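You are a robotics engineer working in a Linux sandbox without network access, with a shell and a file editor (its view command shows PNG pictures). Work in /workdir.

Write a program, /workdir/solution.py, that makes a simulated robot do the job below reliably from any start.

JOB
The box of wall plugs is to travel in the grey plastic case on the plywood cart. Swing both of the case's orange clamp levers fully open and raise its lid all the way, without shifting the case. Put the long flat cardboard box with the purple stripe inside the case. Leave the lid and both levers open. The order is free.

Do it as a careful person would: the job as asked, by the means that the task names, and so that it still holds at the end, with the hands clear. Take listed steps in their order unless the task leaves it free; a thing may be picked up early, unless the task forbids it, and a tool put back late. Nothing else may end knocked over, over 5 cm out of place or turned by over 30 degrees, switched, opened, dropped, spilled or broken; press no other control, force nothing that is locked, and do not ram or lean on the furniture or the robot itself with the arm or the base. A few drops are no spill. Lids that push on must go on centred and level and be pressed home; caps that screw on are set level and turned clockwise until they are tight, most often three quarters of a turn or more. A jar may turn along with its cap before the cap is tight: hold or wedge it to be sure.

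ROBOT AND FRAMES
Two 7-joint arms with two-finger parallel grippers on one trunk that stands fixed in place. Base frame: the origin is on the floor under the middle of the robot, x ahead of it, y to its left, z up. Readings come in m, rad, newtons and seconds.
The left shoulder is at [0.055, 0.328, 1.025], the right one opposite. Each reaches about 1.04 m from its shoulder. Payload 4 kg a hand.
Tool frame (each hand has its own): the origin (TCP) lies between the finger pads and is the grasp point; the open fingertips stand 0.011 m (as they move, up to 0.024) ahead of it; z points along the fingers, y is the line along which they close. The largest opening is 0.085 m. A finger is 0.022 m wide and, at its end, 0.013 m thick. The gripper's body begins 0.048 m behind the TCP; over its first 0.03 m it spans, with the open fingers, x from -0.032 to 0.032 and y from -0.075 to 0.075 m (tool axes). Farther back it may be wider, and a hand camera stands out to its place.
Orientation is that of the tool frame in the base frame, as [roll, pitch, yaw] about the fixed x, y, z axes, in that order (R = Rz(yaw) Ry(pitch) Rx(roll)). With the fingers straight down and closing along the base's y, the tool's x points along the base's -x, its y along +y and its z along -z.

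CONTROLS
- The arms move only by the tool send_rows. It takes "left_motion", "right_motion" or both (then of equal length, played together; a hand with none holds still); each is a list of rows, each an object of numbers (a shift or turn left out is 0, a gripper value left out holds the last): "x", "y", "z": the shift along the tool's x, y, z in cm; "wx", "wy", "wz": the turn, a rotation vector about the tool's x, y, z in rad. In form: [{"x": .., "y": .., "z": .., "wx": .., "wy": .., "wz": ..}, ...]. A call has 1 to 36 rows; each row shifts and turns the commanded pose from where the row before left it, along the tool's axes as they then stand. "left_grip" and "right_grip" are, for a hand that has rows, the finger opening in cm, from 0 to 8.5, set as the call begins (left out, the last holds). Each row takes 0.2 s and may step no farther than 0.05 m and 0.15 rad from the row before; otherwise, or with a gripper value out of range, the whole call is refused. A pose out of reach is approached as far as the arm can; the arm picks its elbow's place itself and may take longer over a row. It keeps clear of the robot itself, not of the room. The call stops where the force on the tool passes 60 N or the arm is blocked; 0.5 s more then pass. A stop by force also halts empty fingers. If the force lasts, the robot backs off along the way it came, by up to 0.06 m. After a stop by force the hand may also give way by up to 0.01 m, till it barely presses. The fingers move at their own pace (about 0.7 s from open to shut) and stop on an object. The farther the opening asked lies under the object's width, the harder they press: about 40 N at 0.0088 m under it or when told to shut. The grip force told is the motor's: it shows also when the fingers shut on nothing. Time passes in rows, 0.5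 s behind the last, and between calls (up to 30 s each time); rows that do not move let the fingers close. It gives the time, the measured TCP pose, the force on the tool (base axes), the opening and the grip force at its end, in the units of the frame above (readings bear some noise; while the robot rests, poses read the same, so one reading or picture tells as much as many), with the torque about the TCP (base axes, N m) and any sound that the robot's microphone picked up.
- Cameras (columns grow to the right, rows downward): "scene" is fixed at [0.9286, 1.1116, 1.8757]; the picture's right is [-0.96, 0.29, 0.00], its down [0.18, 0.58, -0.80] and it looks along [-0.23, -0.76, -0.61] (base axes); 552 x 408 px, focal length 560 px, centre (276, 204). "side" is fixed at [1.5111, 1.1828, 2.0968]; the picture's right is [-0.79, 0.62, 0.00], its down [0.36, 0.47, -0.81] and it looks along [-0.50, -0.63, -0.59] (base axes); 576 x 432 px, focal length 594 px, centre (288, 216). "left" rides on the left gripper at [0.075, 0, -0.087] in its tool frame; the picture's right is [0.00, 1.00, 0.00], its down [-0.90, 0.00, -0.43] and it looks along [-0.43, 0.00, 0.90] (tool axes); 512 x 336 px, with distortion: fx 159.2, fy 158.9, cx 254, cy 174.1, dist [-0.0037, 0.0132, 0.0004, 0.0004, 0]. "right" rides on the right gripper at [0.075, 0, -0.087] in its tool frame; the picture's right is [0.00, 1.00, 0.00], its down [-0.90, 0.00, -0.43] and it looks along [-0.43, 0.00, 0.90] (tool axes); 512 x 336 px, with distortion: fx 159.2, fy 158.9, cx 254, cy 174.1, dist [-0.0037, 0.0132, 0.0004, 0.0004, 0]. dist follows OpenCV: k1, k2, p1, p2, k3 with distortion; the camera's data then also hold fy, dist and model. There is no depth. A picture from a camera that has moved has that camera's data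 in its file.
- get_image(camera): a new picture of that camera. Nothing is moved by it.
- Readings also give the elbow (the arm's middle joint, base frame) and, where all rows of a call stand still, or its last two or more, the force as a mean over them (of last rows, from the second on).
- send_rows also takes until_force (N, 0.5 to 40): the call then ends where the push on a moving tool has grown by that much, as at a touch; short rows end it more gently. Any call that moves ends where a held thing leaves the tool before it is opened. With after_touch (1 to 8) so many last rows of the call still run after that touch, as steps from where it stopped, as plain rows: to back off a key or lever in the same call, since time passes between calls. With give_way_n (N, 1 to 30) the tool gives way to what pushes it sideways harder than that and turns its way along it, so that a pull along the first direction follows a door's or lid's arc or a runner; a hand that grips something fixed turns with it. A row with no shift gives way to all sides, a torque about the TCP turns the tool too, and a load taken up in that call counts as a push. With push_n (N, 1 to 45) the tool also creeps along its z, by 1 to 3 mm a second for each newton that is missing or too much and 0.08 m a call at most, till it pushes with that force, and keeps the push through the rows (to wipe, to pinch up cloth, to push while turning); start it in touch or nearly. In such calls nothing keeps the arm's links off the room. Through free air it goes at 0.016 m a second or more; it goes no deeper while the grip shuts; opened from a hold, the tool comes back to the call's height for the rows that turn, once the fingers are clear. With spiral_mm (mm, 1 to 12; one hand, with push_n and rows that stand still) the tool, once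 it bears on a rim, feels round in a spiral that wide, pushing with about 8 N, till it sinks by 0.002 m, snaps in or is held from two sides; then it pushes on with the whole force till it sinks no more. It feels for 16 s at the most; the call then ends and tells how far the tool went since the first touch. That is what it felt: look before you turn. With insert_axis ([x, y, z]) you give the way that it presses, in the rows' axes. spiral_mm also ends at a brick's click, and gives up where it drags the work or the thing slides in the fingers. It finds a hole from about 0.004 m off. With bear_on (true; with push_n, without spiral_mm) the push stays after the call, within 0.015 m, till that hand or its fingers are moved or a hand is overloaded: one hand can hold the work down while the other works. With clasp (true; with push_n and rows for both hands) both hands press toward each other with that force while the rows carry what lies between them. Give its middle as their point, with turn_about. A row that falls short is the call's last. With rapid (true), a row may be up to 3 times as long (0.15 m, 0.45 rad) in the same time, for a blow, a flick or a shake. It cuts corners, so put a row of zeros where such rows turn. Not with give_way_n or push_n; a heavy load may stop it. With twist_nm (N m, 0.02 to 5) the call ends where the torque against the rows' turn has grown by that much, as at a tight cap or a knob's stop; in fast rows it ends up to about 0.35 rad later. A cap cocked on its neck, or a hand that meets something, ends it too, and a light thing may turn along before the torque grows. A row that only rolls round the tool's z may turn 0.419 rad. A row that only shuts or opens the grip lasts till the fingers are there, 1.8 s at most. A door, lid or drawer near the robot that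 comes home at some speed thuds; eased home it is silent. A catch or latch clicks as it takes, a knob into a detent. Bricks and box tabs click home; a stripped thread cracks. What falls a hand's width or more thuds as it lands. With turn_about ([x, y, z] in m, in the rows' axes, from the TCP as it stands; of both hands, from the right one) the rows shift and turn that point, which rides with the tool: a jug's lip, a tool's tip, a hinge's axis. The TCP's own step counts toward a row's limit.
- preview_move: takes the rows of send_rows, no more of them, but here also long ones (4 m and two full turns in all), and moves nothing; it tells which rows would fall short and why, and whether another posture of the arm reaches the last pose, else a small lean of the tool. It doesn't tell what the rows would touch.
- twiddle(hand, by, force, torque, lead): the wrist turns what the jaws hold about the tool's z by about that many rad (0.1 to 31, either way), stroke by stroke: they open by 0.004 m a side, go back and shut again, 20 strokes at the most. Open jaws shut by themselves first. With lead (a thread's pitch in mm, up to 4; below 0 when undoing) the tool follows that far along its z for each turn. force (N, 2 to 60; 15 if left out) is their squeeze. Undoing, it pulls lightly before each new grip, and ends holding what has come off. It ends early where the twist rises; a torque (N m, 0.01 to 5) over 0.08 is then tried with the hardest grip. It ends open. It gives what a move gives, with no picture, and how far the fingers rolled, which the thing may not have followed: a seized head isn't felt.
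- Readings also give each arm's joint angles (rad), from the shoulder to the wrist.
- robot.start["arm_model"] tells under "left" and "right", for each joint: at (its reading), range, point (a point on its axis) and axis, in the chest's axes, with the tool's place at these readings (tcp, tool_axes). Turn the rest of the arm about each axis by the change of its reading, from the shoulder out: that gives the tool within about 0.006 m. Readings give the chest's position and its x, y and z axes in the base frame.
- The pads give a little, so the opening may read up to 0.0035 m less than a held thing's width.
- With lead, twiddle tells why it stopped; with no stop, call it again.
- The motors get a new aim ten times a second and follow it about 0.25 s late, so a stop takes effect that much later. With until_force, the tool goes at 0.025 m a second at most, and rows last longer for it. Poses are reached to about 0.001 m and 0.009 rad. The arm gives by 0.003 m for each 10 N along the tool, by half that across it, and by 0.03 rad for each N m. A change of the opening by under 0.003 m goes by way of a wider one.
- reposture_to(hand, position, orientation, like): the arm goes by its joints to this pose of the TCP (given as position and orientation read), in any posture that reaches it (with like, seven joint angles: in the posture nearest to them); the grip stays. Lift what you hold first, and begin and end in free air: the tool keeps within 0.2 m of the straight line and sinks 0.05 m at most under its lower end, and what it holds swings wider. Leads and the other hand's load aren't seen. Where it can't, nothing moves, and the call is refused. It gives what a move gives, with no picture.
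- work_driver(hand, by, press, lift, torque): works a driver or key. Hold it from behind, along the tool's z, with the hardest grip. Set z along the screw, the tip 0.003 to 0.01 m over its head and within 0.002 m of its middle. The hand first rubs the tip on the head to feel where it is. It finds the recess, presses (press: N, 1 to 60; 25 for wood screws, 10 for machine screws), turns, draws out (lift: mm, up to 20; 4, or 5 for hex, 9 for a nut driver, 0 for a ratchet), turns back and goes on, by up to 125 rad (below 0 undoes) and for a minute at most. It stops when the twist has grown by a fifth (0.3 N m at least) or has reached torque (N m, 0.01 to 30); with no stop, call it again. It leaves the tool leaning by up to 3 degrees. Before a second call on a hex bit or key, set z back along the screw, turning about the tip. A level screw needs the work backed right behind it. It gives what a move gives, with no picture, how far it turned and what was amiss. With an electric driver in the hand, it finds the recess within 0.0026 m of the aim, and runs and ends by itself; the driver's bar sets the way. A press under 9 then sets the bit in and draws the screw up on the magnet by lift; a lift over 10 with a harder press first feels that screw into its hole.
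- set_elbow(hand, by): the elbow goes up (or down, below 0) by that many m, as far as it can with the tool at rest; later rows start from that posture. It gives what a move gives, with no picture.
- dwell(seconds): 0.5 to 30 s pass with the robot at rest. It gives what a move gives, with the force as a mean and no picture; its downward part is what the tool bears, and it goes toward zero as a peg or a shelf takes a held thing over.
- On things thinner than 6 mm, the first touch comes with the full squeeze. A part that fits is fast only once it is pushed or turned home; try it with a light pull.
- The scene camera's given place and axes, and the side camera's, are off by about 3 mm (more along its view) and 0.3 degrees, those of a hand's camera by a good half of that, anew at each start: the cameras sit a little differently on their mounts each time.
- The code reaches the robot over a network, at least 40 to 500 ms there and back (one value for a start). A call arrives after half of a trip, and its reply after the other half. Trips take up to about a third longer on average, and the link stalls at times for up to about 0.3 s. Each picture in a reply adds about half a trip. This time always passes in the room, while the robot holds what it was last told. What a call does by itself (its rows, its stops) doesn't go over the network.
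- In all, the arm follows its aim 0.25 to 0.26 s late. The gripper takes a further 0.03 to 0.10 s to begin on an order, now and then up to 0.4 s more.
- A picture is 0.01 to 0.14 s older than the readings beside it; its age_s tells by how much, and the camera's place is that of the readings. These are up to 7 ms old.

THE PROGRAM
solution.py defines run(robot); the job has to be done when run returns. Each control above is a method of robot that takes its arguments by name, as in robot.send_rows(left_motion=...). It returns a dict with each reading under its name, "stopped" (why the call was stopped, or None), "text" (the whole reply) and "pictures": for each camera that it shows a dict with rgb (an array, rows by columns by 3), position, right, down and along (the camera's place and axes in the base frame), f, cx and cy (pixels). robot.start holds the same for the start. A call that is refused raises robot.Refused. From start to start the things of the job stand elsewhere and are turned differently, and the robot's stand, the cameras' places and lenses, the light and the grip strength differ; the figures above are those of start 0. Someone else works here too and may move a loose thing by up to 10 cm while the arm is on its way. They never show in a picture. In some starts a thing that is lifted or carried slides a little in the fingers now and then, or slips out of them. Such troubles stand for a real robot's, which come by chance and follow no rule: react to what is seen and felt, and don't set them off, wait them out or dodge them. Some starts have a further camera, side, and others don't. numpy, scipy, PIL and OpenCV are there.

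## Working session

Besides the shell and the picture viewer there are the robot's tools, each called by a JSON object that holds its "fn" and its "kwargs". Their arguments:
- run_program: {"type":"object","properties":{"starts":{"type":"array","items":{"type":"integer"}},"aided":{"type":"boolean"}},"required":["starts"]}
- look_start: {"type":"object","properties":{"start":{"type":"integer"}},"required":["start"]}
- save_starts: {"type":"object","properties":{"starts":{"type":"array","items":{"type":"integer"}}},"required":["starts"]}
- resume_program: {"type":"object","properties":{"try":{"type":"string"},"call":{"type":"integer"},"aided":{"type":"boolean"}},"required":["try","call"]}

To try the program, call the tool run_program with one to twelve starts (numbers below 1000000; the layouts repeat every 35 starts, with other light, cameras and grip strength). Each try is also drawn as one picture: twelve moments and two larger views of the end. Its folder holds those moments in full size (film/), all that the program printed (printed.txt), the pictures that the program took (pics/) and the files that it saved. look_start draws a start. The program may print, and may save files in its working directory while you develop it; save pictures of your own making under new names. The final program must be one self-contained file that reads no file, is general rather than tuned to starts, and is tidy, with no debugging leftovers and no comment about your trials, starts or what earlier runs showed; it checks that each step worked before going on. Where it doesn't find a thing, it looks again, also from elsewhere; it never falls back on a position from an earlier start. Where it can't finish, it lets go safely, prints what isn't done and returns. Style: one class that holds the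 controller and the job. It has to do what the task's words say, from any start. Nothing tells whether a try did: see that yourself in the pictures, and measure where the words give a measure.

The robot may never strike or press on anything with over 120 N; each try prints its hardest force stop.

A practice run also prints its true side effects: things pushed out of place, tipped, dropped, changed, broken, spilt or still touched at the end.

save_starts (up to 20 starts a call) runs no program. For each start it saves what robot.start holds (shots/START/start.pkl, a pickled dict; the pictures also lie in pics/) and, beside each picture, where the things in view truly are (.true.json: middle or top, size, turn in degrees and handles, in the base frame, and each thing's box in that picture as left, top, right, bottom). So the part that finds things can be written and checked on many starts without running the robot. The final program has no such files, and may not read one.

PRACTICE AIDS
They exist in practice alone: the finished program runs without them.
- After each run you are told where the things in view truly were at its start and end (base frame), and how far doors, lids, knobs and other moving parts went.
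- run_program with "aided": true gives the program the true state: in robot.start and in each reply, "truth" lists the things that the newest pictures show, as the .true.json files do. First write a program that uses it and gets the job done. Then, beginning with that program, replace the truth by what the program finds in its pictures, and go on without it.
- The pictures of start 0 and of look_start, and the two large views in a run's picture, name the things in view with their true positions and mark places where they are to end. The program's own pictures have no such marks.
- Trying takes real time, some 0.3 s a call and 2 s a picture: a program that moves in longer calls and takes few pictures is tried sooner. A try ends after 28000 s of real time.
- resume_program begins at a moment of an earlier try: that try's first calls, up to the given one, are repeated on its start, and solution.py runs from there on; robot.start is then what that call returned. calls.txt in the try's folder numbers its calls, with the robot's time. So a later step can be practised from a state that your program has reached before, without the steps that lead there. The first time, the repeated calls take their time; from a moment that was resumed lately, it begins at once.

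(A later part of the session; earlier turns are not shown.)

```bash
cd /workdir; cat src/10_geometry.py
```

```text
"""Swing the case's two levers open, raise its lid and put the box of wall plugs inside.

Poses are 4x4 matrices. A block (a cuboid) is the 4x4 matrix that maps the cube [-1, 1]^3 onto it.
The case's frame lies on the bench under the case's middle: x to its front, y along its hinge, z up.
"""
import itertools

import cv2
import numpy as np
from scipy import ndimage
from scipy.spatial.transform import Rotation

X, Y, Z = np.eye(3)
CUBE = np.array(list(itertools.product((-1.0, 1.0), repeat=3)))
RANDOM = np.random.default_rng(0)


# ---------------------------------------------------------------- poses and blocks

def unit(v):
    return v / np.maximum(np.linalg.norm(v, axis=-1, keepdims=True), 1e-12)


def pose(position=(0, 0, 0), axes=np.eye(3)):
    position = np.asarray(position, float)
    out = np.zeros(np.broadcast_shapes(position.shape[:-1], axes.shape[:-2]) + (4, 4))
    out[..., :3, :3], out[..., :3, 3], out[..., 3, 3] = axes, position, 1
    return out


def spin(vector):
    """Rotation matrices of rotation vectors."""
    vector = np.asarray(vector, float)
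    return Rotation.from_rotvec(vector.reshape(-1, 3)).as_matrix().reshape(vector.shape + (3,))


def swing(pivot, axis, degrees):
    """The motion that turns about an axis through a pivot."""
    return pose(pivot, spin(np.radians(degrees)[..., None] * axis)) @ pose(-pivot)


def shifted(choice):
    """Poses from shifts along x, y, z and turns in degrees about z, y and x, as far as these are given."""
    full = np.zeros(choice.shape[:-1] + (6,))
    full[..., :choice.shape[-1]] = choice
    return pose(full[..., :3], spin(np.radians(full[..., :2:-1])))


def place(frame, points):
    return points @ frame[..., :3, :3].swapaxes(-1, -2) + frame[..., None, :3, 3]


def block(x, y, z):
    low, high = np.array([x, y, z], float).T
    return pose((low + high) / 2, np.diag(np.abs(high - low) / 2))


def grown(blocks, margin):
    out = np.array(blocks)
    out[..., :3, :3] *= 1 + margin / np.linalg.norm(out[..., :3, :3], axis=-2, keepdims=True)
    return out


def blend(start, end, shares):
    """Poses on the straight way between two poses; the shares of the way become the last index."""
    turn = end[..., :3, :3] @ start[..., :3, :3].swapaxes(-1, -2)
    turn = Rotation.from_matrix(turn.reshape(-1, 3, 3)).as_rotvec().reshape(turn.shape[:-2] + (1, 3))
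    shares = np.asarray(shares)[:, None]
    position = start[..., None, :3, 3] * (1 - shares) + end[..., None, :3, 3] * shares
    return pose(position, spin(turn * shares) @ start[..., None, :3, :3])


def apart(a, b):
    """Distance and angle between two poses."""
    cosine = (np.sum(a[..., :3, :3] * b[..., :3, :3], axis=(-1, -2)) - 1) / 2
    return np.linalg.norm(a[..., :3, 3] - b[..., :3, 3], axis=-1), np.arccos(np.clip(cosine, -1, 1))


def subdivide(start, goals, step, angle):
    """The way from a pose through the goals, in steps no longer than given."""
    out = []
    for goal in goals:
        distance, turn = apart(start, goal)
        count = max(1, int(np.ceil(max(distance / step, turn / angle))))
        out.extend(blend(start, goal, np.arange(1, count + 1) / count))
        start = goal
    return np.array(out)


def shadows(a, b):
    """The axes that may part two blocks, with the blocks' offset and joint half width along each."""
    a, b = np.broadcast_arrays(a.astype(np.float32), b.astype(np.float32))
    edges = np.concatenate([a[..., :3, :3], b[..., :3, :3]], -1)
    ways = unit(edges.swapaxes(-1, -2))
    across = np.cross(ways[..., :3, None, :], ways[..., None, 3:, :]).reshape(ways.shape[:-2] + (9, 3))
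    across = np.where(np.abs(across).sum(-1, keepdims=True) < 1e-3, ways[..., :1, :], across)
    axes = np.concatenate([ways, unit(across)], -2)
    return axes, (axes @ (b - a)[..., :3, 3:])[..., 0], np.abs(axes @ edges).sum(-1)


def clearance(moving, fixed, far=0.08):
    """The least gap, up to far, between two sets of blocks (last index); below 0 where they overlap."""
    a, b = np.broadcast_arrays(moving[..., :, None, :, :], fixed[..., None, :, :, :])
    half = np.linalg.norm(fixed[..., :3, :3], axis=-2)
    middle = (moving[..., :, None, None, :3, 3] - fixed[..., None, :, None, :3, 3]) @ (
        fixed[..., :3, :3] / half[..., None, :])[..., None, :, :, :]
    radius = np.linalg.norm(moving[..., :3, :3], axis=(-1, -2))[..., None]
    near = np.linalg.norm(np.maximum(np.abs(middle[..., 0, :]) - half[..., None, :, :], 0), axis=-1) - radius < far
    gaps = np.full(near.shape, far)
    _, offset, width = shadows(a[near], b[near])
    gaps[near] = np.minimum((np.abs(offset) - width).max(-1), far)
    return gaps.min((-1, -2))


def travel(moving, fixed, way):
    """How far a set of blocks goes along a way till it meets another (inf: never), and the contact's normal."""
    axes, offset, width = shadows(moving[..., :, None, :, :], fixed[..., None, :, :, :])
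    rate = (axes * np.asarray(way)[..., None, None, None, :]).sum(-1)
    rate = np.where(np.abs(rate) < 1e-6, 1e-6, rate)
    enter, leave = offset / rate - width / np.abs(rate), offset / rate + width / np.abs(rate)
    normal = np.take_along_axis(axes, enter.argmax(-1)[..., None, None], -2)[..., 0, :]
    first = np.where(enter.max(-1) <= leave.min(-1), enter.max(-1), np.inf)
    first, normal = first.reshape(first.shape[:-2] + (-1,)), normal.reshape(first.shape[:-2] + (-1, 3))
    return first.min(-1), np.take_along_axis(normal, first.argmin(-1)[..., None, None], -2)[..., 0, :]


def search(score, bounds, tries=600, rounds=12):
    """The best parameters within bounds and their score: the best of random samples, bred on."""
    low, high = np.array(bounds, float).T
    samples = RANDOM.uniform(low, high, (tries, len(low)))
    values = np.concatenate([score(part) for part in np.array_split(samples, 1 + tries // 200)])
    for count in np.geomspace(32, 8, rounds).astype(int):
        kept = np.argsort(-values)[:count]
        samples, values = samples[kept], values[kept]
        parent, a, b = samples[RANDOM.integers(count, size=(3, 64))]
        step = (a - b) * RANDOM.uniform(0, 0.8, (64, 1)) + RANDOM.normal(size=a.shape) * (high - low) * count / 1200
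        fresh = np.clip(parent + step, low, high)
        samples, values = np.vstack([samples, fresh]), np.concatenate([values, score(fresh)])
    return samples[values.argmax()], values.max()


def merit(margin, enough):
    """Score of a margin: 0 with enough, -1 with none, and falling fast below that."""
    lack = np.clip(1 - margin / enough, 0, 30)
    return -np.where(lack < 1, lack ** 2, 25 * lack - 24)


# ---------------------------------------------------------------- the things of the job

BENCH = pose(0.88 * Z)
HALF_TURN = pose(axes=spin(np.pi * Z))
QUARTER_ROLLS = pose(axes=spin(np.outer(np.arange(4) * np.pi / 2, X)))

BODY = block((-0.13, 0.13), (-0.18, 0.18), (0, 0.085))
FLOOR = 0.005
BOTTOM = block((-0.13, 0.13), (-0.18, 0.18), (-0.1, FLOOR))
WALLS = np.array([block((s * 0.125, s * 0.13), (-0.18, 0.18), (0, 0.085)) for s in (-1, 1)]
                 + [block((-0.13, 0.13), (s * 0.175, s * 0.18), (0, 0.085)) for s in (-1, 1)])
LID_TOP, LID_FRONT = 0.11, 0.13
LID = block((-0.13, 0.13), (-0.18, 0.18), (0.085, LID_TOP))
TAB = block((0.13, 0.144), (-0.05, 0.05), (0.097, 0.105))
HINGE = np.array([-0.134, 0, 0.097])
LID_OPEN = 105.0
LEVER_LENGTH = 0.0525
LEVER = block((-0.005, 0.005), (-0.018, 0.018), (-0.003, LEVER_LENGTH))     # about its pivot
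PIVOTS = np.array([[0.137, -0.108, 0.055], [0.137, 0.108, 0.055]])
LEVER_FREE, LEVER_DRAGGED, LEVER_OPEN = 30.0, 40.0, 80.0

# Other things may stand anywhere round the case and its open levers, up to this height.
CLUTTER = (-0.5, 0.21)
SURROUNDINGS = np.array([block((0.19, 3), (-3, 3), CLUTTER), block((-3, -0.16), (-3, 3), CLUTTER),
                         block((-3, 3), (0.21, 3), CLUTTER), block((-3, 3), (-3, -0.21), CLUTTER)])

PLUG_BOX = block((-0.0875, 0.0875), (-0.025, 0.025), (-0.021, 0.021))
ON_ITS_SIDE = block((-0.0875, 0.0875), (-0.021, 0.021), (-0.025, 0.025))


def lid_frame(degrees):
    return swing(HINGE, -Y, np.asarray(degrees, float))


def lever_frame(index, degrees):
    return pose(PIVOTS[index], spin(np.radians(degrees)[..., None] * Y))


def case_blocks(lid, levers):
    """The case with its lid and levers at these angles: lid, tab, levers, walls and floor."""
    lid = lid_frame(lid)[..., None, :, :] @ np.array([LID, TAB])
    rest = np.array([lever_frame(index, angle) @ LEVER for index, angle in enumerate(levers)] + [*WALLS, BOTTOM])
    return np.concatenate([lid, np.broadcast_to(rest, lid.shape[:-3] + rest.shape)], -3)


# ---------------------------------------------------------------- the robot

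HANDS = ('left', 'right')
OTHER = dict(zip(HANDS, HANDS[::-1]))
SHOULDERS = {'left': np.array([0.06, 0.335, 1.025]), 'right': np.array([0.06, -0.335, 1.025])}
JOINT_SIGNS = {'left': np.ones(7), 'right': np.array([-1, 1, -1, 1, -1, 1, -1])}
FULL_OPENING, HOOK_OPENING = 0.085, 0.075
GRIP_DEPTH, RELEASE = 0.011, 0.01       # of the TCP under the box's top; how much wider the fingers open to let go
SQUEEZE = 0.0055            # the opening asked for lies this far under the box's width: card bears no full grip
HOLDING = 2.0               # the least grip force of a hold
HOVER = 0.014               # of the fingers over a lever
BEARING = [0.008, 0.0075, 0.006, 0.004, 0.002]      # how far the aim lies under the lever's top along the drag
CAMERA = pose((0.075, 0, -0.087), unit(np.array([[0, 1, 0], [-0.9, 0, -0.43], [-0.43, 0, 0.9]])).T)
UPPER_ARM, FOREARM, HAND_LENGTH = 0.4208, 0.3143, 0.3095
DRAWN_BACK = np.array([0, -0.18, 0, 1.41, 0, 1.1, 0])       # joint angles with the hand high and near the robot
AT_REST = {hand: DRAWN_BACK - 0.7 * np.eye(7)[0] * JOINT_SIGNS[hand] for hand in HANDS}     # and swung outward
FINGERS = 4                 # the first blocks of the hand are the two pads and their backs


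def fingertip(opening):
    """How far the fingertips stand ahead of the TCP."""
    return np.sqrt(0.0575 ** 2 - (opening / 2 - 0.0055) ** 2) - 0.0343


def hand_blocks(opening):
    """The hand in the tool frame: pads, finger backs, knuckles, links, palm, body, plug, cameras and wrist."""
    half, tip = opening / 2, fingertip(opening)
    knuckle = -0.033 + 2.4 * (tip - fingertip(FULL_OPENING))
    slant = np.arcsin((half - 0.0055) / 0.0575)
    finger = [block((-0.011, 0.011), (half, half + 0.0075), (tip - 0.0375, tip)),
              block((-0.009, 0.009), (half + 0.0075, half + 0.0135), (tip - 0.045, tip - 0.005)),
              block((-0.007, 0.007), (half + 0.012, half + 0.036), (-0.07, knuckle)),
              pose([0, 0.0127, -0.079], spin(-slant * X)) @ block((-0.0195, 0.0195), (-0.006, 0.006), (0, 0.064))]
    fingers = [pose(axes=np.diag([side, side, 1])) @ part for part in finger for side in (-1, 1)]
    return np.array(fingers + [block((-0.02, 0.02), (-0.03, 0.03), (-0.07, -0.05)),
                               block((-0.032, 0.032), (-0.04, 0.04), (-0.145, -0.062)),
                               block((-0.054, -0.03), (-0.022, 0.022), (-0.125, -0.083)),
                               block((0.03, 0.1), (-0.02, 0.02), (-0.13, -0.083)),
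                               block((0.03, 0.09), (-0.047, 0.047), (-0.2, -0.145)),
                               block((-0.038, 0.038), (-0.038, 0.038), (-0.31, -0.145))])


def aimed(shoulder, target, angles):
    """Tool axes: from pointing at the target with the camera on top, dipped, veered and rolled by three angles."""
    ahead = unit((target - shoulder) * [1, 1, 0])
    level = np.stack([np.broadcast_to(Z, ahead.shape), np.cross(ahead, Z), ahead], -1)
    dip, veer, roll = np.moveaxis(np.radians(angles), -1, 0)[..., None]
    return level @ spin(-dip * Y + veer * X) @ spin(roll * Z)


def arm_shape(shoulder, tools):
    """With the elbow up, at these tool poses: the reach to spare (m), the arm's two links and its joint angles."""
    wrist = tools[..., :3, 3] - HAND_LENGTH * tools[..., :3, 2]
    span = np.linalg.norm(wrist - shoulder, axis=-1, keepdims=True)
    along = (wrist - shoulder) / span
    side = unit(np.cross(along, Z))
    foot = np.clip((span ** 2 + UPPER_ARM ** 2 - FOREARM ** 2) / (2 * span), 0, UPPER_ARM)
    elbow = shoulder + along * foot + np.cross(side, along) * np.sqrt(UPPER_ARM ** 2 - foot ** 2)
    links, leans = [], []
    for a, b, length in ((shoulder, elbow, UPPER_ARM), (elbow, wrist, FOREARM)):
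        way = unit(b - a)
        axes = np.stack([np.cross(side, way), side, way], -1)
        links.append(pose((a + b) / 2, axes * [0.045, 0.055, length / 2 + 0.03]))
        leans.append(np.arctan2(axes[..., 2, 0], way[..., 2]))
    hand = axes.swapaxes(-1, -2) @ tools[..., :3, :3]
    joints = np.stack([-np.arctan2(along[..., 1], along[..., 0]), leans[0], 0 * leans[0], leans[1] - leans[0],
                       np.arctan2(-hand[..., 1, 2], -hand[..., 0, 2]), np.arccos(np.clip(hand[..., 2, 2], -1, 1)),
                       np.arctan2(-hand[..., 2, 1], hand[..., 2, 0])], -1)
    rolls = np.abs(np.unwrap(joints[..., [4, 6]], axis=-2)).max(-1)
    spare = np.minimum.reduce([UPPER_ARM + FOREARM - 0.004 - span[..., 0], span[..., 0] - 0.27,
                               0.2 * (1.98 - joints[..., 5]), 0.1 * (2.85 - rolls)])
    return spare, np.stack(links, -3), joints


def arm_pose(shoulder, joints):
    """The tool poses at these joint angles, with the elbow up."""
    q = np.moveaxis(joints, -1, 0)[..., None]
    upper = spin(-q[0] * Z) @ spin(q[1] * Y)
    fore = upper @ spin(q[3] * Y)
    axes = fore @ spin((q[4] + np.pi) * Z) @ spin(-q[5] * Y) @ spin(q[6] * Z)
    return pose(shoulder + UPPER_ARM * upper[..., 2] + FOREARM * fore[..., 2] + HAND_LENGTH * axes[..., 2], axes)
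```

```bash
cd /workdir; cat src/20_plans.py src/25_boxplans.py
```

```text
# ---------------------------------------------------------------- plans, all in the case's frame

def leading(blocks, way, softness):
    """The foremost spot of a set of blocks along a way, as a mean of its corners, and how far they reach."""
    corners = place(blocks, CUBE).reshape(blocks.shape[:-3] + (-1, 3))
    reach = corners @ way
    weight = np.exp((reach - reach.max(-1, keepdims=True)) / softness)[..., None]
    return (corners * weight).sum(-2) / weight.sum(-2), reach.max(-1)


def arm_merit(shoulder, path, hand, lid):
    """Score of tool poses for reach, for the arm's room beside the lid and for keeping over the things round about."""
    spare, links, joints = arm_shape(shoulder, path)
    parts = np.concatenate([path[..., None, :, :] @ hand, links], -3)
    beside = clearance(links, (lid_frame(lid) @ LID)[..., None, :, :], 0.05)
    near = clearance(parts[..., 2:-3, :, :], SURROUNDINGS, 0.0)
    far = clearance(parts[..., [-3, -1], None, :, :], SURROUNDINGS, 0.03).min(-2) - 0.03
    return (merit(spare.min(-1), 0.04) + merit(beside.min(-1), 0.05) + 10 * near.min(-1)
            + far @ [20, 50] - 0.05 * (joints[..., [4, 6]] ** 2).sum(-1).max(-1))


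LEVER_GRIPS = [(25, 88), (-50, 50), (-110, 110), (-0.006, 0.006)]


def lever_merit(shoulder, path, index, angles, levers, lid):
    """Score of poses of the shut hand at a lever, which stands at these angles, for room and reach."""
    hand = hand_blocks(0)
    parts = path[:, :, None] @ hand
    others = np.delete(case_blocks(lid, levers), 2 + index, 0)
    own = (lever_frame(index, angles) @ LEVER)[:, None]
    gap = np.minimum(clearance(parts[:, :, FINGERS:], others, 0.012), clearance(parts[:, :, FINGERS:], own, 0.012))
    overhang = leading(parts[:, -1, :2 * FINGERS], X, 1)[1] - 0.195
    return (merit(gap.min(1) + 0.002, 0.012) + arm_merit(shoulder, path[:, [0, -1]], hand, lid) - 40 * overhang
            + merit(clearance(parts[:, angles > 20, :FINGERS], others, 0.006).min(1), 0.006))


def plan_drag(shoulder, index, levers, lid):
    """The shut fingers bear on the lever's top and drag it out by friction. Gives the score and the tool poses."""
    angles = np.linspace(levers[index], LEVER_DRAGGED, 5)
    frames = lever_frame(index, angles)
    top = frames @ pose(LEVER_LENGTH * Z)

    def lay_out(choice):
        axes = aimed(shoulder, PIVOTS[index], choice[:, :3])
        tips = pose(axes=axes)[:, None] @ hand_blocks(0)[:FINGERS]
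        lowest, depth = leading(tips, -Z, 0.0015)
        first = (top[0, :3, 3] + choice[:, 3:] * Y - lowest) * [1, 1, 0] + (top[0, 2, 3] + depth[:, None]) * Z
        free, _ = travel(pose(first + 0.05 * X)[:, None] @ tips, (pose(0.002 * X) @ LID)[None], -X)
        first[:, 0] += np.maximum(0.05 - free, 0)
        held = place(top, np.clip(first + lowest - top[0, :3, 3], -0.005, 0.005) * X).swapaxes(0, 1)
        over = first[:, None] + held - held[:, :1] + 0.02 * Z
        fall, face = travel(pose(over)[:, :, None] @ tips[:, None], (frames @ LEVER)[:, None], -Z)
        return pose(over - np.minimum(fall, 0.05)[..., None] * Z, axes[:, None]), np.abs(face[:, 0, 2])

    def score(choice):
        path, square = lay_out(choice)
        return merit(square - 0.9, 0.1) + lever_merit(shoulder, path[:, ::4], index, angles[::4], levers, lid)

    choice, value = search(score, LEVER_GRIPS, 400)
    return value, lay_out(choice[None])[0][0]


def plan_push(shoulder, index, levers, lid):
    """The shut fingers get behind the lever and push it down. Gives the score and the tool poses."""
    angles = np.r_[np.linspace(np.clip(levers[index] - 8, 30, 60), 72, 5), 76, 80, 84]

    def lay_out(choice):
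        axes = aimed(shoulder, PIVOTS[index], choice[:, :3])
        tips = pose(axes=axes)[:, None] @ hand_blocks(0)[:FINGERS]
        places, square = [], []
        for frame in lever_frame(index, angles):
            way = frame[:3, 0]
            spot, _ = leading(tips, unit(way - 0.6 * frame[:3, 2]), 0.0015)
            behind = place(frame, np.array([[-0.025, 0, LEVER_LENGTH - 0.0065]])) + choice[:, 3:] * Y - spot
            gap, face = travel(pose(behind)[:, None] @ tips, (frame @ LEVER)[None], way)
            places.append(behind + np.minimum(gap, 0.05)[:, None] * way)
            square.append(np.abs(face @ way))
        return pose(np.stack(places, 1), axes[:, None]), np.min(square[:6], 0)

    def score(choice):
        path, square = lay_out(choice)
        return merit(square - 0.7, 0.3) + lever_merit(shoulder, path[:, [0, 2, 5]], index, angles[[0, 2, 5]], levers, lid)

    choice, value = search(score, LEVER_GRIPS, 400)
    return value, lay_out(choice[None])[0][0]


def hook_entry(tool, angle):
    """From under the tab of the lid at this angle, the pose a little lower and clear of the tab."""
    return pose(lid_frame(angle)[:3, :3] @ [0.02, 0, -0.006]) @ tool


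def plan_hook(shoulder, start, levers):
    """One finger of the open hand goes under the lid's tab and follows its arc from the start angle to the stop.

    Gives the score and the tool poses along the arc.
    """
    hand = hand_blocks(HOOK_OPENING)

    def lay_out(choice, angles):
        lids = lid_frame(angles)
        risen = np.sin(np.radians(np.minimum(angles, 90)))[:, None]
        axes = aimed(shoulder, (lids @ TAB)[:, :3, 3], choice[:, None, :3] + risen * choice[:, None, 3:6])
        lower = (aimed(shoulder, TAB[:3, 3], choice[:, :3])[:, 2, 1] < 0).astype(int)
        axes = lids[:, :3, :3].swapaxes(-1, -2) @ axes
        finger = pose(axes=axes)[:, :, None] @ hand[np.stack([lower, lower + 2], 1)][:, None]
        spot, reach = leading(finger, -X, 0.004)
        below = np.stack([LID_FRONT + 0.0035 + reach, choice[:, 6:] - spot[..., 1], 0.03 - spot[..., 2]], -1)
        rise, face = travel(pose(below)[:, :, None] @ finger, TAB[None], Z)
        _, outer = travel(pose(below + 0.005 * X)[:, :, None] @ finger, TAB[None], Z)
        square = np.minimum(np.abs(face[..., 2]), np.abs(outer[..., 2])).min(1)
        return lids @ pose(below + np.minimum(rise, 0.1)[..., None] * Z, axes), merit(square - 0.55, 0.4)

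    def score(choice):
        angles = start + (LID_OPEN - start) * np.array([0, 0.14, 0.33, 0.57, 0.8, 1])
        path, contact = lay_out(choice, angles)
        parts, case = path[:, :, None] @ hand, case_blocks(angles, levers)
        gap = clearance(parts[:, :, FINGERS:], case, 0.01).min(1)
        tips = clearance(parts[:, :, :FINGERS], np.delete(case, 1, 1), 0.003).min(1)
        path[:, 0] = hook_entry(path[:, 0], start)
        return 2 * contact + merit(gap + 0.001, 0.01) + merit(tips, 0.003) + arm_merit(shoulder, path, hand, angles)

    bounds = [(10, 50), (-70, 70), (-130, 130), (-50, 10), (-40, 40), (-40, 40), (-0.043, 0.043)]
    choice, value = search(score, bounds, 800, 20)
    angles = np.r_[np.linspace(start, 98, 29), 100, 101.5, 102.5, LID_OPEN + 2.5]
    return value, lay_out(choice[None], angles)[0][0]


WAY_ROOM = 0.025


def plan_way(shoulder, case, start, goal, hand, fixed):
    """A way between two tool poses: up and back from each, and between these by the joints, bent as needed.

    Gives by how much it lacks the room wanted beside the fixed blocks, and the tool poses.
    """
    shoulder = place(np.linalg.inv(case), shoulder[None])[0]
    rest = DRAWN_BACK + np.arctan2(case[1, 0], case[0, 0]) * np.eye(7)[0]
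    legs = np.array([0.2, 0.55, 1])

    def lay_out(choice, count):
        ends = [pose(end[:3, 3] + up[:, None] * Z - back[:, None] * end[:3, 2], end[:3, :3])
                for end, up, back in ((start, *choice.T[:2]), (goal, *choice.T[2:4]))]
        first, last = (arm_shape(shoulder, end[:, None])[2] for end in ends)
        for joints in (first, last):
            joints[..., 0] -= 2 * np.pi * np.round((joints[..., 0] - rest[0]) / (2 * np.pi))
        shares = np.arange(1, count)[:, None] / count
        joints = first + (last - first) * shares
        bend = (rest - joints) * [1, 1, 1, 1, 0, 0.5, 0] * choice[:, None, 4:5] + choice[:, None, 5:]
        middle = arm_pose(shoulder, joints + bend * np.sin(np.pi * shares))
        return np.concatenate([blend(start, ends[0], legs), middle, blend(goal, ends[1], legs[::-1])], 1)

    def gaps(path):
        spare, links, _ = arm_shape(shoulder, path)
        parts = np.concatenate([path[..., None, :, :] @ hand, links], -3)
        return spare, clearance(parts, fixed, 0.04), clearance(np.delete(parts, -2, -3), SURROUNDINGS, 0.05)

    def score(choice):
        path = lay_out(choice, 12)
        spare, gap, over = gaps(path)
        distance, turn = apart(path[:, 1:], path[:, :-1])
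        length = np.maximum(distance, 0.2 * turn).sum(1)
        return (merit(spare, 0.02) + 3 * merit(gap, 0.04) + 20 * (over - 0.05)).sum(1) - 4 * length

    ends = np.array([[start], [goal]])
    spare, end_gaps, _ = gaps(ends)
    for freedom, tries, rounds in ((0, 60, 4), (0.3, 400, 12), (0.7, 1000, 24)):
        bounds = [(0, 0.25), (0, 0.2)] * 2 + [(0, 1), *np.outer([1, 1, 0, 1, 1.5, 1.5, 1.5], [-freedom, freedom])]
        path = np.concatenate([lay_out(search(score, bounds, tries, rounds)[0][None], 12)[0], [goal]])
        steps = subdivide(path[0], path[1:], 0.02, 0.1)
        reach, gap, _ = gaps(steps)
        lack = (np.minimum((end_gaps - 0.003 + 0.15 * apart(ends, steps)[0]).min(0), WAY_ROOM) - gap).max()
        if lack < 0 and reach.min() > min(0, spare.min() - 0.002):
            break
    return lack, path


def plan_look(shoulder, points, hand, case, lid, rolls):
    """A tool pose from which the hand's camera sees the points over the fingers, steeply and from near by."""
    middle = points.mean(0)

    def lay_out(choice):
        axes = aimed(shoulder, middle, choice[:, :3])
        return pose(middle, axes) @ pose(choice[:, 3:4] * X - choice[:, 4:] * Z - CAMERA[:3, 3])

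    def score(choice):
        tools = lay_out(choice)
        eyes = tools @ CAMERA
        seen = place(np.linalg.inv(eyes), points)
        across, down = np.moveaxis(seen[..., :2] / np.maximum(seen[..., 2:], 0.01), -1, 0)
        framed = np.minimum.reduce([1.5 - np.abs(across), 1.0 + down, 0.15 - down]).min(-1)
        rays = points - eyes[:, None, :3, 3]
        free, _ = travel(grown(eyes @ pose(axes=0.001 * np.eye(3)), 0.01)[:, None, None], case[:1], rays)
        parts = tools[:, None] @ hand
        room = clearance(parts, np.concatenate([case, SURROUNDINGS]), 0.05)
        return (merit(framed, 0.1) + merit(room, 0.05) - 3 * ((free > 0) & (free < 0.9)).mean(-1) - 5 * choice[:, 4]
                - 2 * unit(rays)[..., 2].mean(-1) + arm_merit(shoulder, tools[:, None], hand, lid))

    choice, value = search(score, [(15, 100), (-70, 70), rolls, (-0.08, 0.08), (0.18, 0.5)], 300, 8)
    return value, lay_out(choice[None])[0]


def grasp_on(shape, shift, pitch):
    """Tool poses in a box's frame: shifted along its top, pitched down from its x, and closing across it.

    The lower the pitch, the shallower the grasp, so that the links behind the pads don't pinch the box's edges.
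    """
    pitch = np.radians(pitch)[..., None]
    depth = np.minimum(GRIP_DEPTH, 0.028 * np.sin(pitch) - 0.0195 * np.cos(pitch) - 0.005)
    return pose(shift[..., None] * X + (shape[2, 2] - depth) * Z, spin(pitch * Y) @ np.array([Z, -Y, X]))


def rise_from(tools, height, back):
    """Tool poses on the way up from the given ones, drawn back a little against the fingers' heading."""
    step = height * Z - back[..., None] * unit(tools[..., :3, 2] * [1, 1, 0])
    return pose(step[..., None, :] * np.array([[0], [0.15], [0.45], [0.73], [1]])) @ tools[..., None, :, :]


def pick_merit(shoulder, box, shape, grasps, case):
    """Score of grasps on a box where it lies, and the ways up from them."""
    hand = hand_blocks(FULL_OPENING)
    path = rise_from(box @ grasps, 0.09, np.full(len(grasps), 0.035))
    closed = clearance((grasps[:, None] @ hand_blocks(2 * shape[1, 1]))[:, 8:], shape[None], 0.01)
    room = clearance(path[:, :, None] @ hand, case, 0.015).min(1)
    return (merit(closed, 0.01) + merit(room, 0.015) - (grasps[:, 0, 3] / 0.07) ** 2
            + arm_merit(shoulder, path[:, [0, -1]], hand, LID_OPEN)), path


def place_merit(shoulder, shape, grasps, choice, case, contents):
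    """Score of places on the case's floor for the box in these grasps, and the ways up from them."""
    hand = hand_blocks(2 * shape[1, 1] + RELEASE)
    ahead = np.degrees(np.arctan2(-shoulder[1], -shoulder[0]))
    box = pose(choice[:, :1] * X + choice[:, 1:2] * Y + (FLOOR + shape[2, 2]) * Z,
               spin(np.radians(ahead + choice[:, 2:3]) * Z))
    path = rise_from(box @ grasps, 0.11, choice[:, 3])
    boxes = path @ (np.linalg.inv(grasps) @ shape)[:, None]
    parts = path[:, :, None] @ hand
    room = np.minimum(clearance(parts, case[:-1], 0.02), clearance(boxes[:, :, None], case[:-1], 0.02)).min(1)
    lowest = np.concatenate([boxes[:, :1], parts[:, 0, :FINGERS]], 1)
    crowding = np.clip(1 - clearance(lowest[:, None], contents[:, None], 0.015) / 0.015, 0, 1.3) ** 4
    return merit(room - 0.004, 0.014) - crowding.sum(1) + arm_merit(shoulder, path[:, [0, -1]], hand, LID_OPEN), path


GRASPS = [(-0.052, 0.052), (35, 90)]
APPROACH = 0.09
PLACES = [(-0.1, 0.1), (-0.15, 0.15), (-100, 100), (0, 0.06)]


def plan_place(shoulder, shape, grasp, case, contents):
    """The score of the best place for a box that is held in this grasp, and the way up from it."""
    turned = grasp if grasp[0, 2] > 0 else HALF_TURN @ grasp

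    def lay_out(choice):
        return place_merit(shoulder, shape, np.tile(turned, (len(choice), 1, 1)), choice, case, contents)

    choice, value = search(lambda choice: lay_out(choice)[0], PLACES, 1000, 16)
    return value, lay_out(choice[None])[1][0]


def plan_grasp(shoulder, shape, case, contents, merit_of):
    """The score and the grasp that is best both for putting the box into the case and by a further measure."""
    def score(choice):
        grasps = grasp_on(shape, *choice.T[:2])
        return merit_of(grasps) + place_merit(shoulder, shape, grasps, choice[:, 2:], case, contents)[0]

    choice, value = search(score, GRASPS + PLACES, 1500, 24)
    return value, grasp_on(shape, *choice[:2])


def sharing_merit(grasps, other):
    """Score of grasps for their room beside another hand's grasp on the same box."""
    hand = hand_blocks(FULL_OPENING)
    return merit(clearance(grasps[:, None] @ hand, other @ hand) - 0.02, 0.03)


def plan_offer(shoulder, box, shape, case):
    """The score and the grasp with which a hand best picks the box up so as to leave its far end to the other."""
    taken = HALF_TURN @ grasp_on(shape, np.array(-0.048), np.array(58.0))

    def score(choice):
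        grasps = grasp_on(shape, *choice.T)
        return pick_merit(shoulder, box, shape, grasps, case)[0] + sharing_merit(grasps, taken)

    choice, value = search(score, GRASPS, 200, 6)
    return value, grasp_on(shape, *choice)


def astray(points, start, end):
    """How far points lie to the side of the stretch between two places, as seen from above."""
    offsets, way = (points - start)[..., :2], (end - start)[:2]
    return np.linalg.norm(offsets - np.clip(offsets @ way / (way @ way + 1e-9), 0, 1)[..., None] * way, axis=-1)


def plan_meeting(shoulders, grasps, shape, obstacles, source):
    """The score and the box's pose where two hands best hold it together: low, over its way from source to case."""
    hand = hand_blocks(FULL_OPENING)
    across = unit(shoulders[1] - shoulders[0]) * np.sign(grasps[0][0, 2])
    facing = pose(axes=spin(np.arctan2(across[1], across[0]) * Z))

    def lay_out(choice):
        return pose(choice[:, :3]) @ facing @ shifted(choice * [0, 0, 0, 1, 1, 1])

    def score(choice):
        boxes = lay_out(choice)
        value, arms = -3 * choice[:, 2] - 60 * astray(choice[:, :3], source, 0 * source) ** 2, []
        for shoulder, grasp, fixed in zip(shoulders, grasps, obstacles):
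            path = boxes[:, None] @ grasp @ pose(np.outer([0, -APPROACH], Z))
            parts = np.concatenate([path[:, 0, None] @ hand, (boxes @ shape)[:, None]], 1)
            room = clearance(parts, np.concatenate([fixed, SURROUNDINGS]), 0.05)
            value += arm_merit(shoulder, path, hand, LID_OPEN) + merit(room, 0.05)
            arms.append(arm_shape(shoulder, path)[1][:, 0])
        return value + merit(clearance(*arms) - 0.03, 0.05)

    choice, value = search(score, [(-0.4, 0.4), (-0.4, 0.4), (0.25, 0.55), (-60, 60), (-25, 25), (-90, 90)], 1000, 16)
    return value, lay_out(choice[None])[0]
```

```bash
cd /workdir; cat src/30_vision.py; cat dev/aid.py dev/drop.py dev/v14.py dev/collect.py
```

```text
# ---------------------------------------------------------------- seeing

def view_of(picture, hiding):
    """A picture with its camera's pose, and with the blocks that may hide things from it."""
    axes = np.array([picture['right'], picture['down'], picture['along']]).T
    shades = np.log(np.asarray(picture['rgb'], np.float32) + 12)
    return dict(picture, eye=pose(picture['position'], axes), shades=shades, hiding=hiding)


def within(frame, view):
    """The same view, told in another frame."""
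    return dict(view, eye=np.linalg.inv(frame) @ view['eye'], hiding=np.linalg.inv(frame) @ view['hiding'])


def project(view, points):
    """The columns and rows at which points appear, and whether they lie within the picture."""
    offsets = (points - view['eye'][:3, 3]).reshape(-1, 3)
    x, y, depth = (view['eye'][:3, :3].T @ offsets.T).reshape((3,) + points.shape[:-1]).astype(np.float32)
    x, y = x / np.maximum(depth, 1e-3), y / np.maximum(depth, 1e-3)
    k1, k2, p1, p2, k3 = np.float32(view.get('dist', np.zeros(5)))
    r = np.minimum(x * x + y * y, 4)
    bulge = 1 + r * (k1 + r * (k2 + r * k3)) + 2 * p1 * y + 2 * p2 * x
    column = view['cx'] + view['f'] * (x * bulge + p2 * r)
    row = view['cy'] + view.get('fy', view['f']) * (y * bulge + p1 * r)
    rows, columns, _ = view['shades'].shape
    return np.stack([column, row], -1), (r < 4) & (column > 2) & (row > 2) & (column < columns - 3) & (row < rows - 3)


def sample(image, spots):
    maps = np.clip(spots, -1e4, 1e4).astype(np.float32).reshape(len(spots), -1, 2)
    values = cv2.remap(image, maps, None, cv2.INTER_LINEAR, borderMode=cv2.BORDER_REPLICATE)
    return values.reshape(spots.shape[:-1] + image.shape[2:])


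def first_hit(eye, points, blocks):
    """At what share of the way from the eye to each point it first meets one of the blocks (inf: never)."""
    shares = np.full(points.shape[:-1], np.inf)
    for inverse in np.linalg.inv(blocks):
        start, way = place(inverse, eye[None, :3, 3])[0], (points - eye[:3, 3]) @ inverse[:3, :3].T
        way = np.where(np.abs(way) < 1e-9, 1e-9, way)
        enter, leave = (-start / way - 1 / np.abs(way)).max(-1), (-start / way + 1 / np.abs(way)).min(-1)
        shares = np.where((enter < leave) & (enter > 0), np.minimum(enter, shares), shares)
    return shares


def in_sight(view, points, blocks=np.zeros((0, 4, 4))):
    return project(view, points)[1] & (first_hit(view['eye'], points, np.concatenate([view['hiding'], blocks])) > 1)


def grid(xs, ys, z):
    return np.stack(np.broadcast_arrays(np.asarray(xs)[:, None], np.asarray(ys), z), -1)


def outline(xs, ys, z, piece=0.04):
    """The edges of a level rectangle, cut into pieces of five points each."""
    corners = grid(xs, ys, z)[[0, 0, 1, 1, 0], [0, 1, 1, 0, 0]]
    return np.concatenate([np.linspace(a, b, 5 * int(np.ceil(np.linalg.norm(b - a) / piece)) + 2)[1:-1].reshape(-1, 5, 3)
                           for a, b in zip(corners, corners[1:])])


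def contrast(view, edges, width):
    """How clearly the colour changes across pieces of edge, from 0 to 1, within so many pixels."""
    spots, _ = project(view, edges)
    across = width * unit(spots[..., -1:, :] - spots[..., :1, :])[..., ::-1] * [1, -1]
    image = cv2.GaussianBlur(view['shades'], (0, 0), 0.7 * width)
    step = np.linalg.norm((sample(image, spots + across) - sample(image, spots - across)).mean(-2), axis=-1)
    return step / (step + 0.3)


RIBS = [(-0.1178, -0.0977), (0.0977, 0.1178)]
RIB_END, RIB_TOP = 0.1035, 0.111
LID_EDGES = np.concatenate([outline((-0.1278, 0.1278), (-0.1785, 0.1785), 0.1074)]
                           + [outline((-RIB_END, RIB_END), rib, RIB_TOP) for rib in RIBS])
RIM_EDGES = outline((-0.13, 0.13), (-0.18, 0.18), 0.085)


def spot_case(view):
    """Searches the bench for a plain lid with two dark ribs. Gives the likeness and the pose, front or back."""
    cell = 0.0065
    points = grid(np.arange(0.25, 1.3, cell), np.arange(-0.8, 0.8, cell), LID_TOP)
    seen = in_sight(view, points).astype(np.float32)
    shades = sample(view['shades'], project(view, points)[0])
    grey = shades.mean(-1)
    grey, tint = grey - ndimage.median_filter(grey, 9), shades[..., 0] - shades[..., 2]
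    layers = seen[..., None] * np.stack([seen, -grey, tint, grey ** 2 + tint ** 2], -1)
    cells, best = grid(*[np.arange(-33, 34) * cell] * 2, 0), (0, pose())
    for yaw in np.radians(np.arange(0, 180, 3)):
        x, y, _ = np.moveaxis(np.abs(cells @ spin(yaw * Z)), -1, 0)
        lid = (x < 0.12) & (y < 0.17)
        ribs = (x < RIB_END) & (y > RIBS[1][0]) & (y < RIBS[1][1])
        (count, dark, tinted, power), (on_ribs, ribs_dark, _, _) = (
            np.moveaxis(cv2.filter2D(layers, -1, mask.astype(np.float32), borderType=cv2.BORDER_CONSTANT), -1, 0)
            for mask in (lid, ribs))
        count = np.maximum(count, 1)
        spread = (power - (dark ** 2 + tinted ** 2) / count + 0.001 * lid.sum()) * ribs.sum()
        likeness = (ribs_dark - dark * on_ribs / count) / np.sqrt(np.maximum(spread, 1))
        if likeness.max() > best[0]:
            best = likeness.max(), pose(points.reshape(-1, 3)[likeness.argmax()] * [1, 1, 0], spin(yaw * Z))
    return best


def fit_edges(view, edges, reach):
    """Moves edges within a reach till they lie on the picture's. Gives their mean contrast and the motion."""
    motion = pose()
    for share, width in ((1, 2.0), (0.2, 1.0)):
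        moved = place(motion, edges)
        moved = moved[in_sight(view, moved).all(-1)]
        if len(moved) < 12:
            return 0, motion
        choice, value = search(lambda choice: contrast(view, place(shifted(choice)[:, None], moved), width).mean(-1),
                               np.outer([reach, reach, 0.7 * reach, 200 * reach], [-share, share]))
        motion = shifted(choice) @ motion
    return value, motion


def settle(motions, eyes):
    """The level motion that explains those which one camera saw from several poses, sitting a little off its mount."""
    system = np.vstack([np.hstack([np.eye(3)[:, :2], eye[:3, :3]]) for eye in eyes] + [0.3 * np.eye(5)[2:]])
    x, y = np.linalg.lstsq(system, np.r_[motions[:, :3, 3].ravel(), 0, 0, 0], rcond=None)[0][:2]
    return pose((x, y, 0), spin(np.arcsin(motions[:, 1, 0]).mean() * Z))


def lid_angle(view):
    """The angle at which the outline of a lid that stands open best lies on the picture's edges; None if none does."""
    angles, matches = np.arange(76, 109), []
    edges = np.concatenate([RIM_EDGES, outline((-0.1278, 0.1278), (-0.1785, 0.1785), 0.1074)])
    for lid in lid_frame(angles):
        moved = place(lid, edges[edges[:, 2, 0] > 0])
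        seen = in_sight(view, moved, grown(lid @ LID, -0.004)[None]).all(-1)
        matches.append((contrast(view, moved, 1.0) * seen).sum() / (seen.sum() + 3))
    return angles[np.argmax(matches)] if max(matches) > 0.3 else None

import time,sys,pickle
np.set_printoptions(suppress=True,precision=3,linewidth=200)
def log(*a):
    with open('log.txt','a') as f: print(*a,file=f)
def true_case(T):
    l=T['wiring case lid']; a=T['wiring case first catch']; b=T['wiring case second catch']
    v=unit(np.array(b['pivot'])-a['pivot']); u=np.array([v[1],-v[0],0.])
    m=(np.array(b['pivot'])+a['pivot'])/2
    if u@(m-l['pivot'])<0: u=-u
    d=m-l['pivot']; yaw=np.arctan2(u[1],u[0])+0.6*np.arcsin(np.cross(u,d/np.linalg.norm(d[:2]))[2])
    u=np.array([np.cos(yaw),np.sin(yaw),0]); c=(2*(m-0.137*u)+np.array(l['pivot'])+0.134*u)/3
    return pose([c[0],c[1],0.88],spin(yaw*Z))
def short(M): return '[%s|%s]'%(' '.join('%.1f'%v for v in 1000*M[:3,3]),' '.join('%.1f'%v for v in np.degrees(Rotation.from_matrix(M[:3,:3]).as_rotvec())))
class Spy:
    """dev: logs each call"""
    def __init__(s,robot): s.r=robot; s.start=robot.start; s.Refused=robot.Refused; s.truth={}; s.note(robot.start); s.job=None; s.n=0
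    def note(s,res):
        for t in res.get('truth') or []: s.truth[t['name']]=t
    def inject(s,name,kw,who): return None
    def state(s):
        T=s.truth; j=s.job
        try:
            b=T['wall plug box']; E=np.linalg.inv(j.case)@true_case(T)
            out=[[T[k]['now'] for k in('wiring case first catch','wiring case second catch','wiring case lid')],'C[%.1f %.1f %.1f]'%(*1000*E[:2,3],np.degrees(np.arctan2(E[1,0],E[0,0]))),b['centre'],b['yaw'],b['tilt']]
            if j.holder and j.grasp is not None: out+=['inhand',np.round(1000*(j.grasp@np.linalg.inv(j.tool(j.holder))@np.r_[b['centre'],1])[:3]).astype(int)]
            return out
        except KeyError: return ''
    def __getattr__(s,name):
        def call(**kw):
            who=[]; f=sys._getframe(1)
            while f and len(who)<3:
                if f.f_code.co_name not in('move','follow','view','<module>','<genexpr>','<listcomp>','run','wrapped'): who.append(f.f_code.co_name)
                f=f.f_back
            who='<'.join(who)
            extra=[]
            if name=='send_rows':
                h='left' if 'left_motion' in kw else 'right'; j=s.job; T=j.aim[h]; P=[]
                for r in kw[h+'_motion']: T=T@pose([r['x']/100,r['y']/100,r['z']/100],spin([r['wx'],r['wy'],r['wz']])); P.append(T)
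                P=np.array(P); o=OTHER[h]
                if len(j.postured)==2: extra=['arms%d'%(1000*clearance(np.concatenate([P[:,None]@j.hand_shape(h),arm_shape(SHOULDERS[h],P)[1]],1),np.concatenate([j.aim[o]@hand_blocks(j.opening[o]),j.arm_links(o)]),0.3).min())]
            try: res=s.inject(name,kw,who) or getattr(s.r,name)(**kw)
            except s.Refused as e: log('  REFUSED',name,who,e); raise
            s.note(res); j=s.job
            if name=='preview_move':
                if 'short' in res['text']: log('  preview',res['text'][:400])
            elif name=='get_image':
                s.n+=1
                pickle.dump(dict(pic=res['pictures'][kw['camera']],camera=kw['camera'],truth=dict(s.truth),who=who,readings={k:v for k,v in j.readings.items() if k!='pictures'},job={k:v for k,v in j.__dict__.items() if k not in('robot','readings')}),open('p%02d_%s.pkl'%(s.n,kw['camera']),'wb')); log('  pic',s.n,kw['camera'],who)
            else:
                j.readings=res
                h=kw.get('hand') or ('left' if 'left_motion' in kw else 'right')
                T=j.tool(h); L=np.linalg.inv(j.case)@T
                sp,links,q=arm_shape(SHOULDERS[h],T[None]); el=links[0,0,:3,3]*2-SHOULDERS[h]
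                snd=[l[:110] for l in res['text'].split('\n') if not l.startswith(('t:','left','right','chest'))]
                log('%5.1f'%res['t'],h[0],who,len(kw.get(h+'_motion',[])),np.round(L[:3,3]*1000).astype(int),'F',np.round(j.case[:3,:3].T@res[h+'_force'],1),'g%.0f/%.0fN'%(1000*res[h+'_finger_gap'],res[h+'_grasp_force']),'el%d'%(1000*np.linalg.norm(res[h+'_elbow']-el)),'sp%.0f'%(1000*sp[0]),*extra,*(['dev%.0f'%(1000*apart(T,P[-1])[0])] if name=='send_rows' else []),*(['OTHER_F',res[OTHER[h]+'_force']] if np.linalg.norm(res[OTHER[h]+'_force'])>3 else []),*s.state(),*snd)
            return res
        return call
def traced(name,show):
    f=globals()[name]
    def wrapped(*a,**k):
        t=time.process_time(); r=f(*a,**k)
        if sys._getframe(1).f_code.co_name!='spot_box': log('    >',name,show(r,a),'%.1fs'%(time.process_time()-t))
        return r
    globals()[name]=wrapped
for _n in('plan_drag','plan_push','plan_hook','plan_look','plan_place','plan_meeting'): traced(_n,lambda r,a:'%.1f'%r[0])
for _n in('plan_grasp','plan_offer'): traced(_n,lambda r,a:'%.1f (%d,%d)'%(r[0],1000*r[1][0,3],np.degrees(np.arccos(abs(r[1][0,2])))))
traced('plan_way',lambda r,a:'lack %d'%(1000*r[0]))
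traced('spot_case',lambda r,a:'%.2f'%r[0]); traced('fit_edges',lambda r,a:'%.2f %s'%(r[0],short(r[1])))
traced('spot_box',lambda r,a:'%.2f %s'%(r[0],short(BENCH@r[1])))
traced('fit_box',lambda r,a:'%.2f %s ev %.2f'%(r[1],short(np.linalg.inv(a[1])@r[2]),r[0]))
for _n in('lever_angle','lid_angle'): traced(_n,lambda r,a:r)
traced('slide_between',lambda r,a:'%.2f %s'%(r[0],short(r[1])))
traced('case_contents',lambda r,a:len(r)-1)
_print=print
def print(*a,**k):
    _print(*a,**k)
    if 'file' not in k: log('PRINT',*a)
Dev=Job
def spied(robot):
    spy=Spy(robot); job=Dev(spy); spy.job=job; return spy,job
def run(robot):
    spied(robot)[1].run()


def _inject(s,name,kw,who):
    j=s.job
    if not hasattr_(s,'left_m'):
        rng=np.random.default_rng(int(np.asarray(s.start['pictures']['scene']['rgb']).sum())+DROP_SEED)
        s.__dict__['left_m']=float(rng.choice(DROP_AT)); log('DROP after',s.left_m)
    if name!='send_rows' or not j.holder or s.left_m is None or j.holder+'_motion' not in kw: return None
    key=j.holder+'_motion'; rows=kw[key]
    for i,r in enumerate(rows):
        s.left_m-=np.linalg.norm([r['x'],r['y'],r['z']])/100
        if s.left_m<0:
            s.left_m=None
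            if i: s.r.send_rows(**{key:rows[:i]})
            res=s.r.send_rows(**{key:rows[i:i+1],j.holder+'_grip':6.0}); log('DROPPED',who,res[j.holder+'_position'])
            res=s.r.send_rows(**{key:[{}],j.holder+'_grip':100*j.opening[j.holder]})
            return dict(res,stopped='the held thing left the tool')
def hasattr_(s,k): return k in s.__dict__
Spy.inject=_inject
DROP_SEED=0
DROP_AT=[0.03,0.06,0.09,0.09,0.14,0.2,0.27,0.35,0.42,0.5,0.6]
exec(open('/workdir/dev/lib.py').read())
import sys,time
from multiprocessing import Pool
def scenes():
    out=[]
    for run in sorted(glob.glob('/workdir/runs/030_*'),key=lambda d:int(d.split('start')[-1])):
        L=[l.split() for l in open(run+'/log.txt') if l.startswith('  pic') and 'shots' in l]
        cur=[]
        for p in L:
            cur.append(run+'/p%02d_%s.pkl'%(int(p[1]),p[2]))
            if sum('left' in c[-10:] or 'right' in c[-10:] for c in cur)==2: out.append(cur); cur=[]
    return out
def err(B,t):
    e=1000*(B[:3,3]+0.88*Z-t['centre']); yaw=(np.degrees(np.arctan2(B[1,0],B[0,0]))-t['yaw']+90)%180-90
    tilt=np.degrees(np.arccos(abs(B[2,2]))); tt=min(t['tilt'],180-t['tilt'])
    return '%3.0f %3.0f %3.0f y%3.0f t%3.0f'%(*e,yaw,tilt-tt)
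def one(fs):
    V=[within(BENCH,load(f)[2]) for f in fs]; t=load(fs[-1])[0]['truth']['wall plug box']
    s='%s %s tilt %3d |'%(fs[0].split('start')[1][:6],np.round(t['centre'],2),t['tilt'])
    for v in V[:1]+V[-2:-1]:
        l,B=spot_box(v); s+=' %.2f %s |'%(l,err(B,t))
    t0=time.time(); l,B=measure_box(V[-2:]); s+=' %.2f %s %.0fs'%(l,err(B,t),time.time()-t0)
    return s
if __name__=='__main__':
    with Pool(4) as p: print('\n'.join(p.map(one,scenes(),1)))

class Dev(Job):
    def shots(s):
        T=s.robot.truth['wall plug box']
        for c in s.fixed_cameras: s.view(c)
        T=s.robot.truth['wall plug box']
        B=pose(np.array(T['centre'])+RANDOM.normal(size=3)*0.015,spin(np.radians(T['yaw'])*Z))
        corners=place(s.in_case(B)@PLUG_BOX,CUBE)
        hand='left' if T['centre'][1]>-0.05 else 'right'
        side=unit(np.cross(corners.mean(0)-s.shoulder(hand),Z))
        for k in (0.2,-0.2): s.look(np.vstack([corners,corners+k*side]),hand)
    def run(s):
        rng=np.random.default_rng(int(np.asarray(s.robot.start['pictures']['scene']['rgb']).sum()))
        for h in HANDS: s.rest(h)
        s.view('scene'); s.case=true_case(s.robot.truth); s.contents=np.array([block((1,2),(1,2),(1,2))])
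        for k in range(4):
            s.shots(); T=s.robot.truth['wall plug box']; log('TRUTH',T)
            if k==3 or T['foot_top_z'][1]-T['foot_top_z'][0]>0.075 or T['centre'][2]<0.8: break
            B=pose(T['centre'],spin(np.radians(T['yaw'])*Z)); s.shape=PLUG_BOX if abs(T['tilt']-90)>45 else ON_ITS_SIDE
            h='left'; b=s.in_case(B)
            if (b[:3,3]-s.shoulder(h))@b[:3,0]<0: b=b@HALF_TURN
            c,v=search(lambda c:pick_merit(s.shoulder(h),b,s.shape,grasp_on(s.shape,*c.T),s.case_shape())[0],GRASPS,200,6)
            if v<-6: break
            g=grasp_on(s.shape,*c); w=s.case@pick_merit(s.shoulder(h),b,s.shape,g[None],s.case_shape())[1][0]
            try:
                s.go(h,w[::-1],opening=FULL_OPENING); s.take(h,w[::-1],g)
            except RuntimeError: break
            s.move(h,w[1:],step=0.02)
            far=k>0 and rng.random()<0.5
            d=np.array([rng.uniform(-0.03,0.01),rng.uniform(-0.3,-0.1) if far else rng.uniform(-0.05,0.03),rng.uniform(-0.05,0.05)])
            G=pose(d*[1,1,0]+w[-1][:3,3],spin(rng.normal(size=3)*[0.15,0.1,0.2])@w[-1][:3,:3])
            try:
                s.move(h,[G,pose(d*Z)@G]); s.let_go(); s.grip(h,0.06); s.move(h,[pose([-0.05,0,0.08])@s.aim[h]])
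            except RuntimeError: s.holder=None
            s.rest(h)
```

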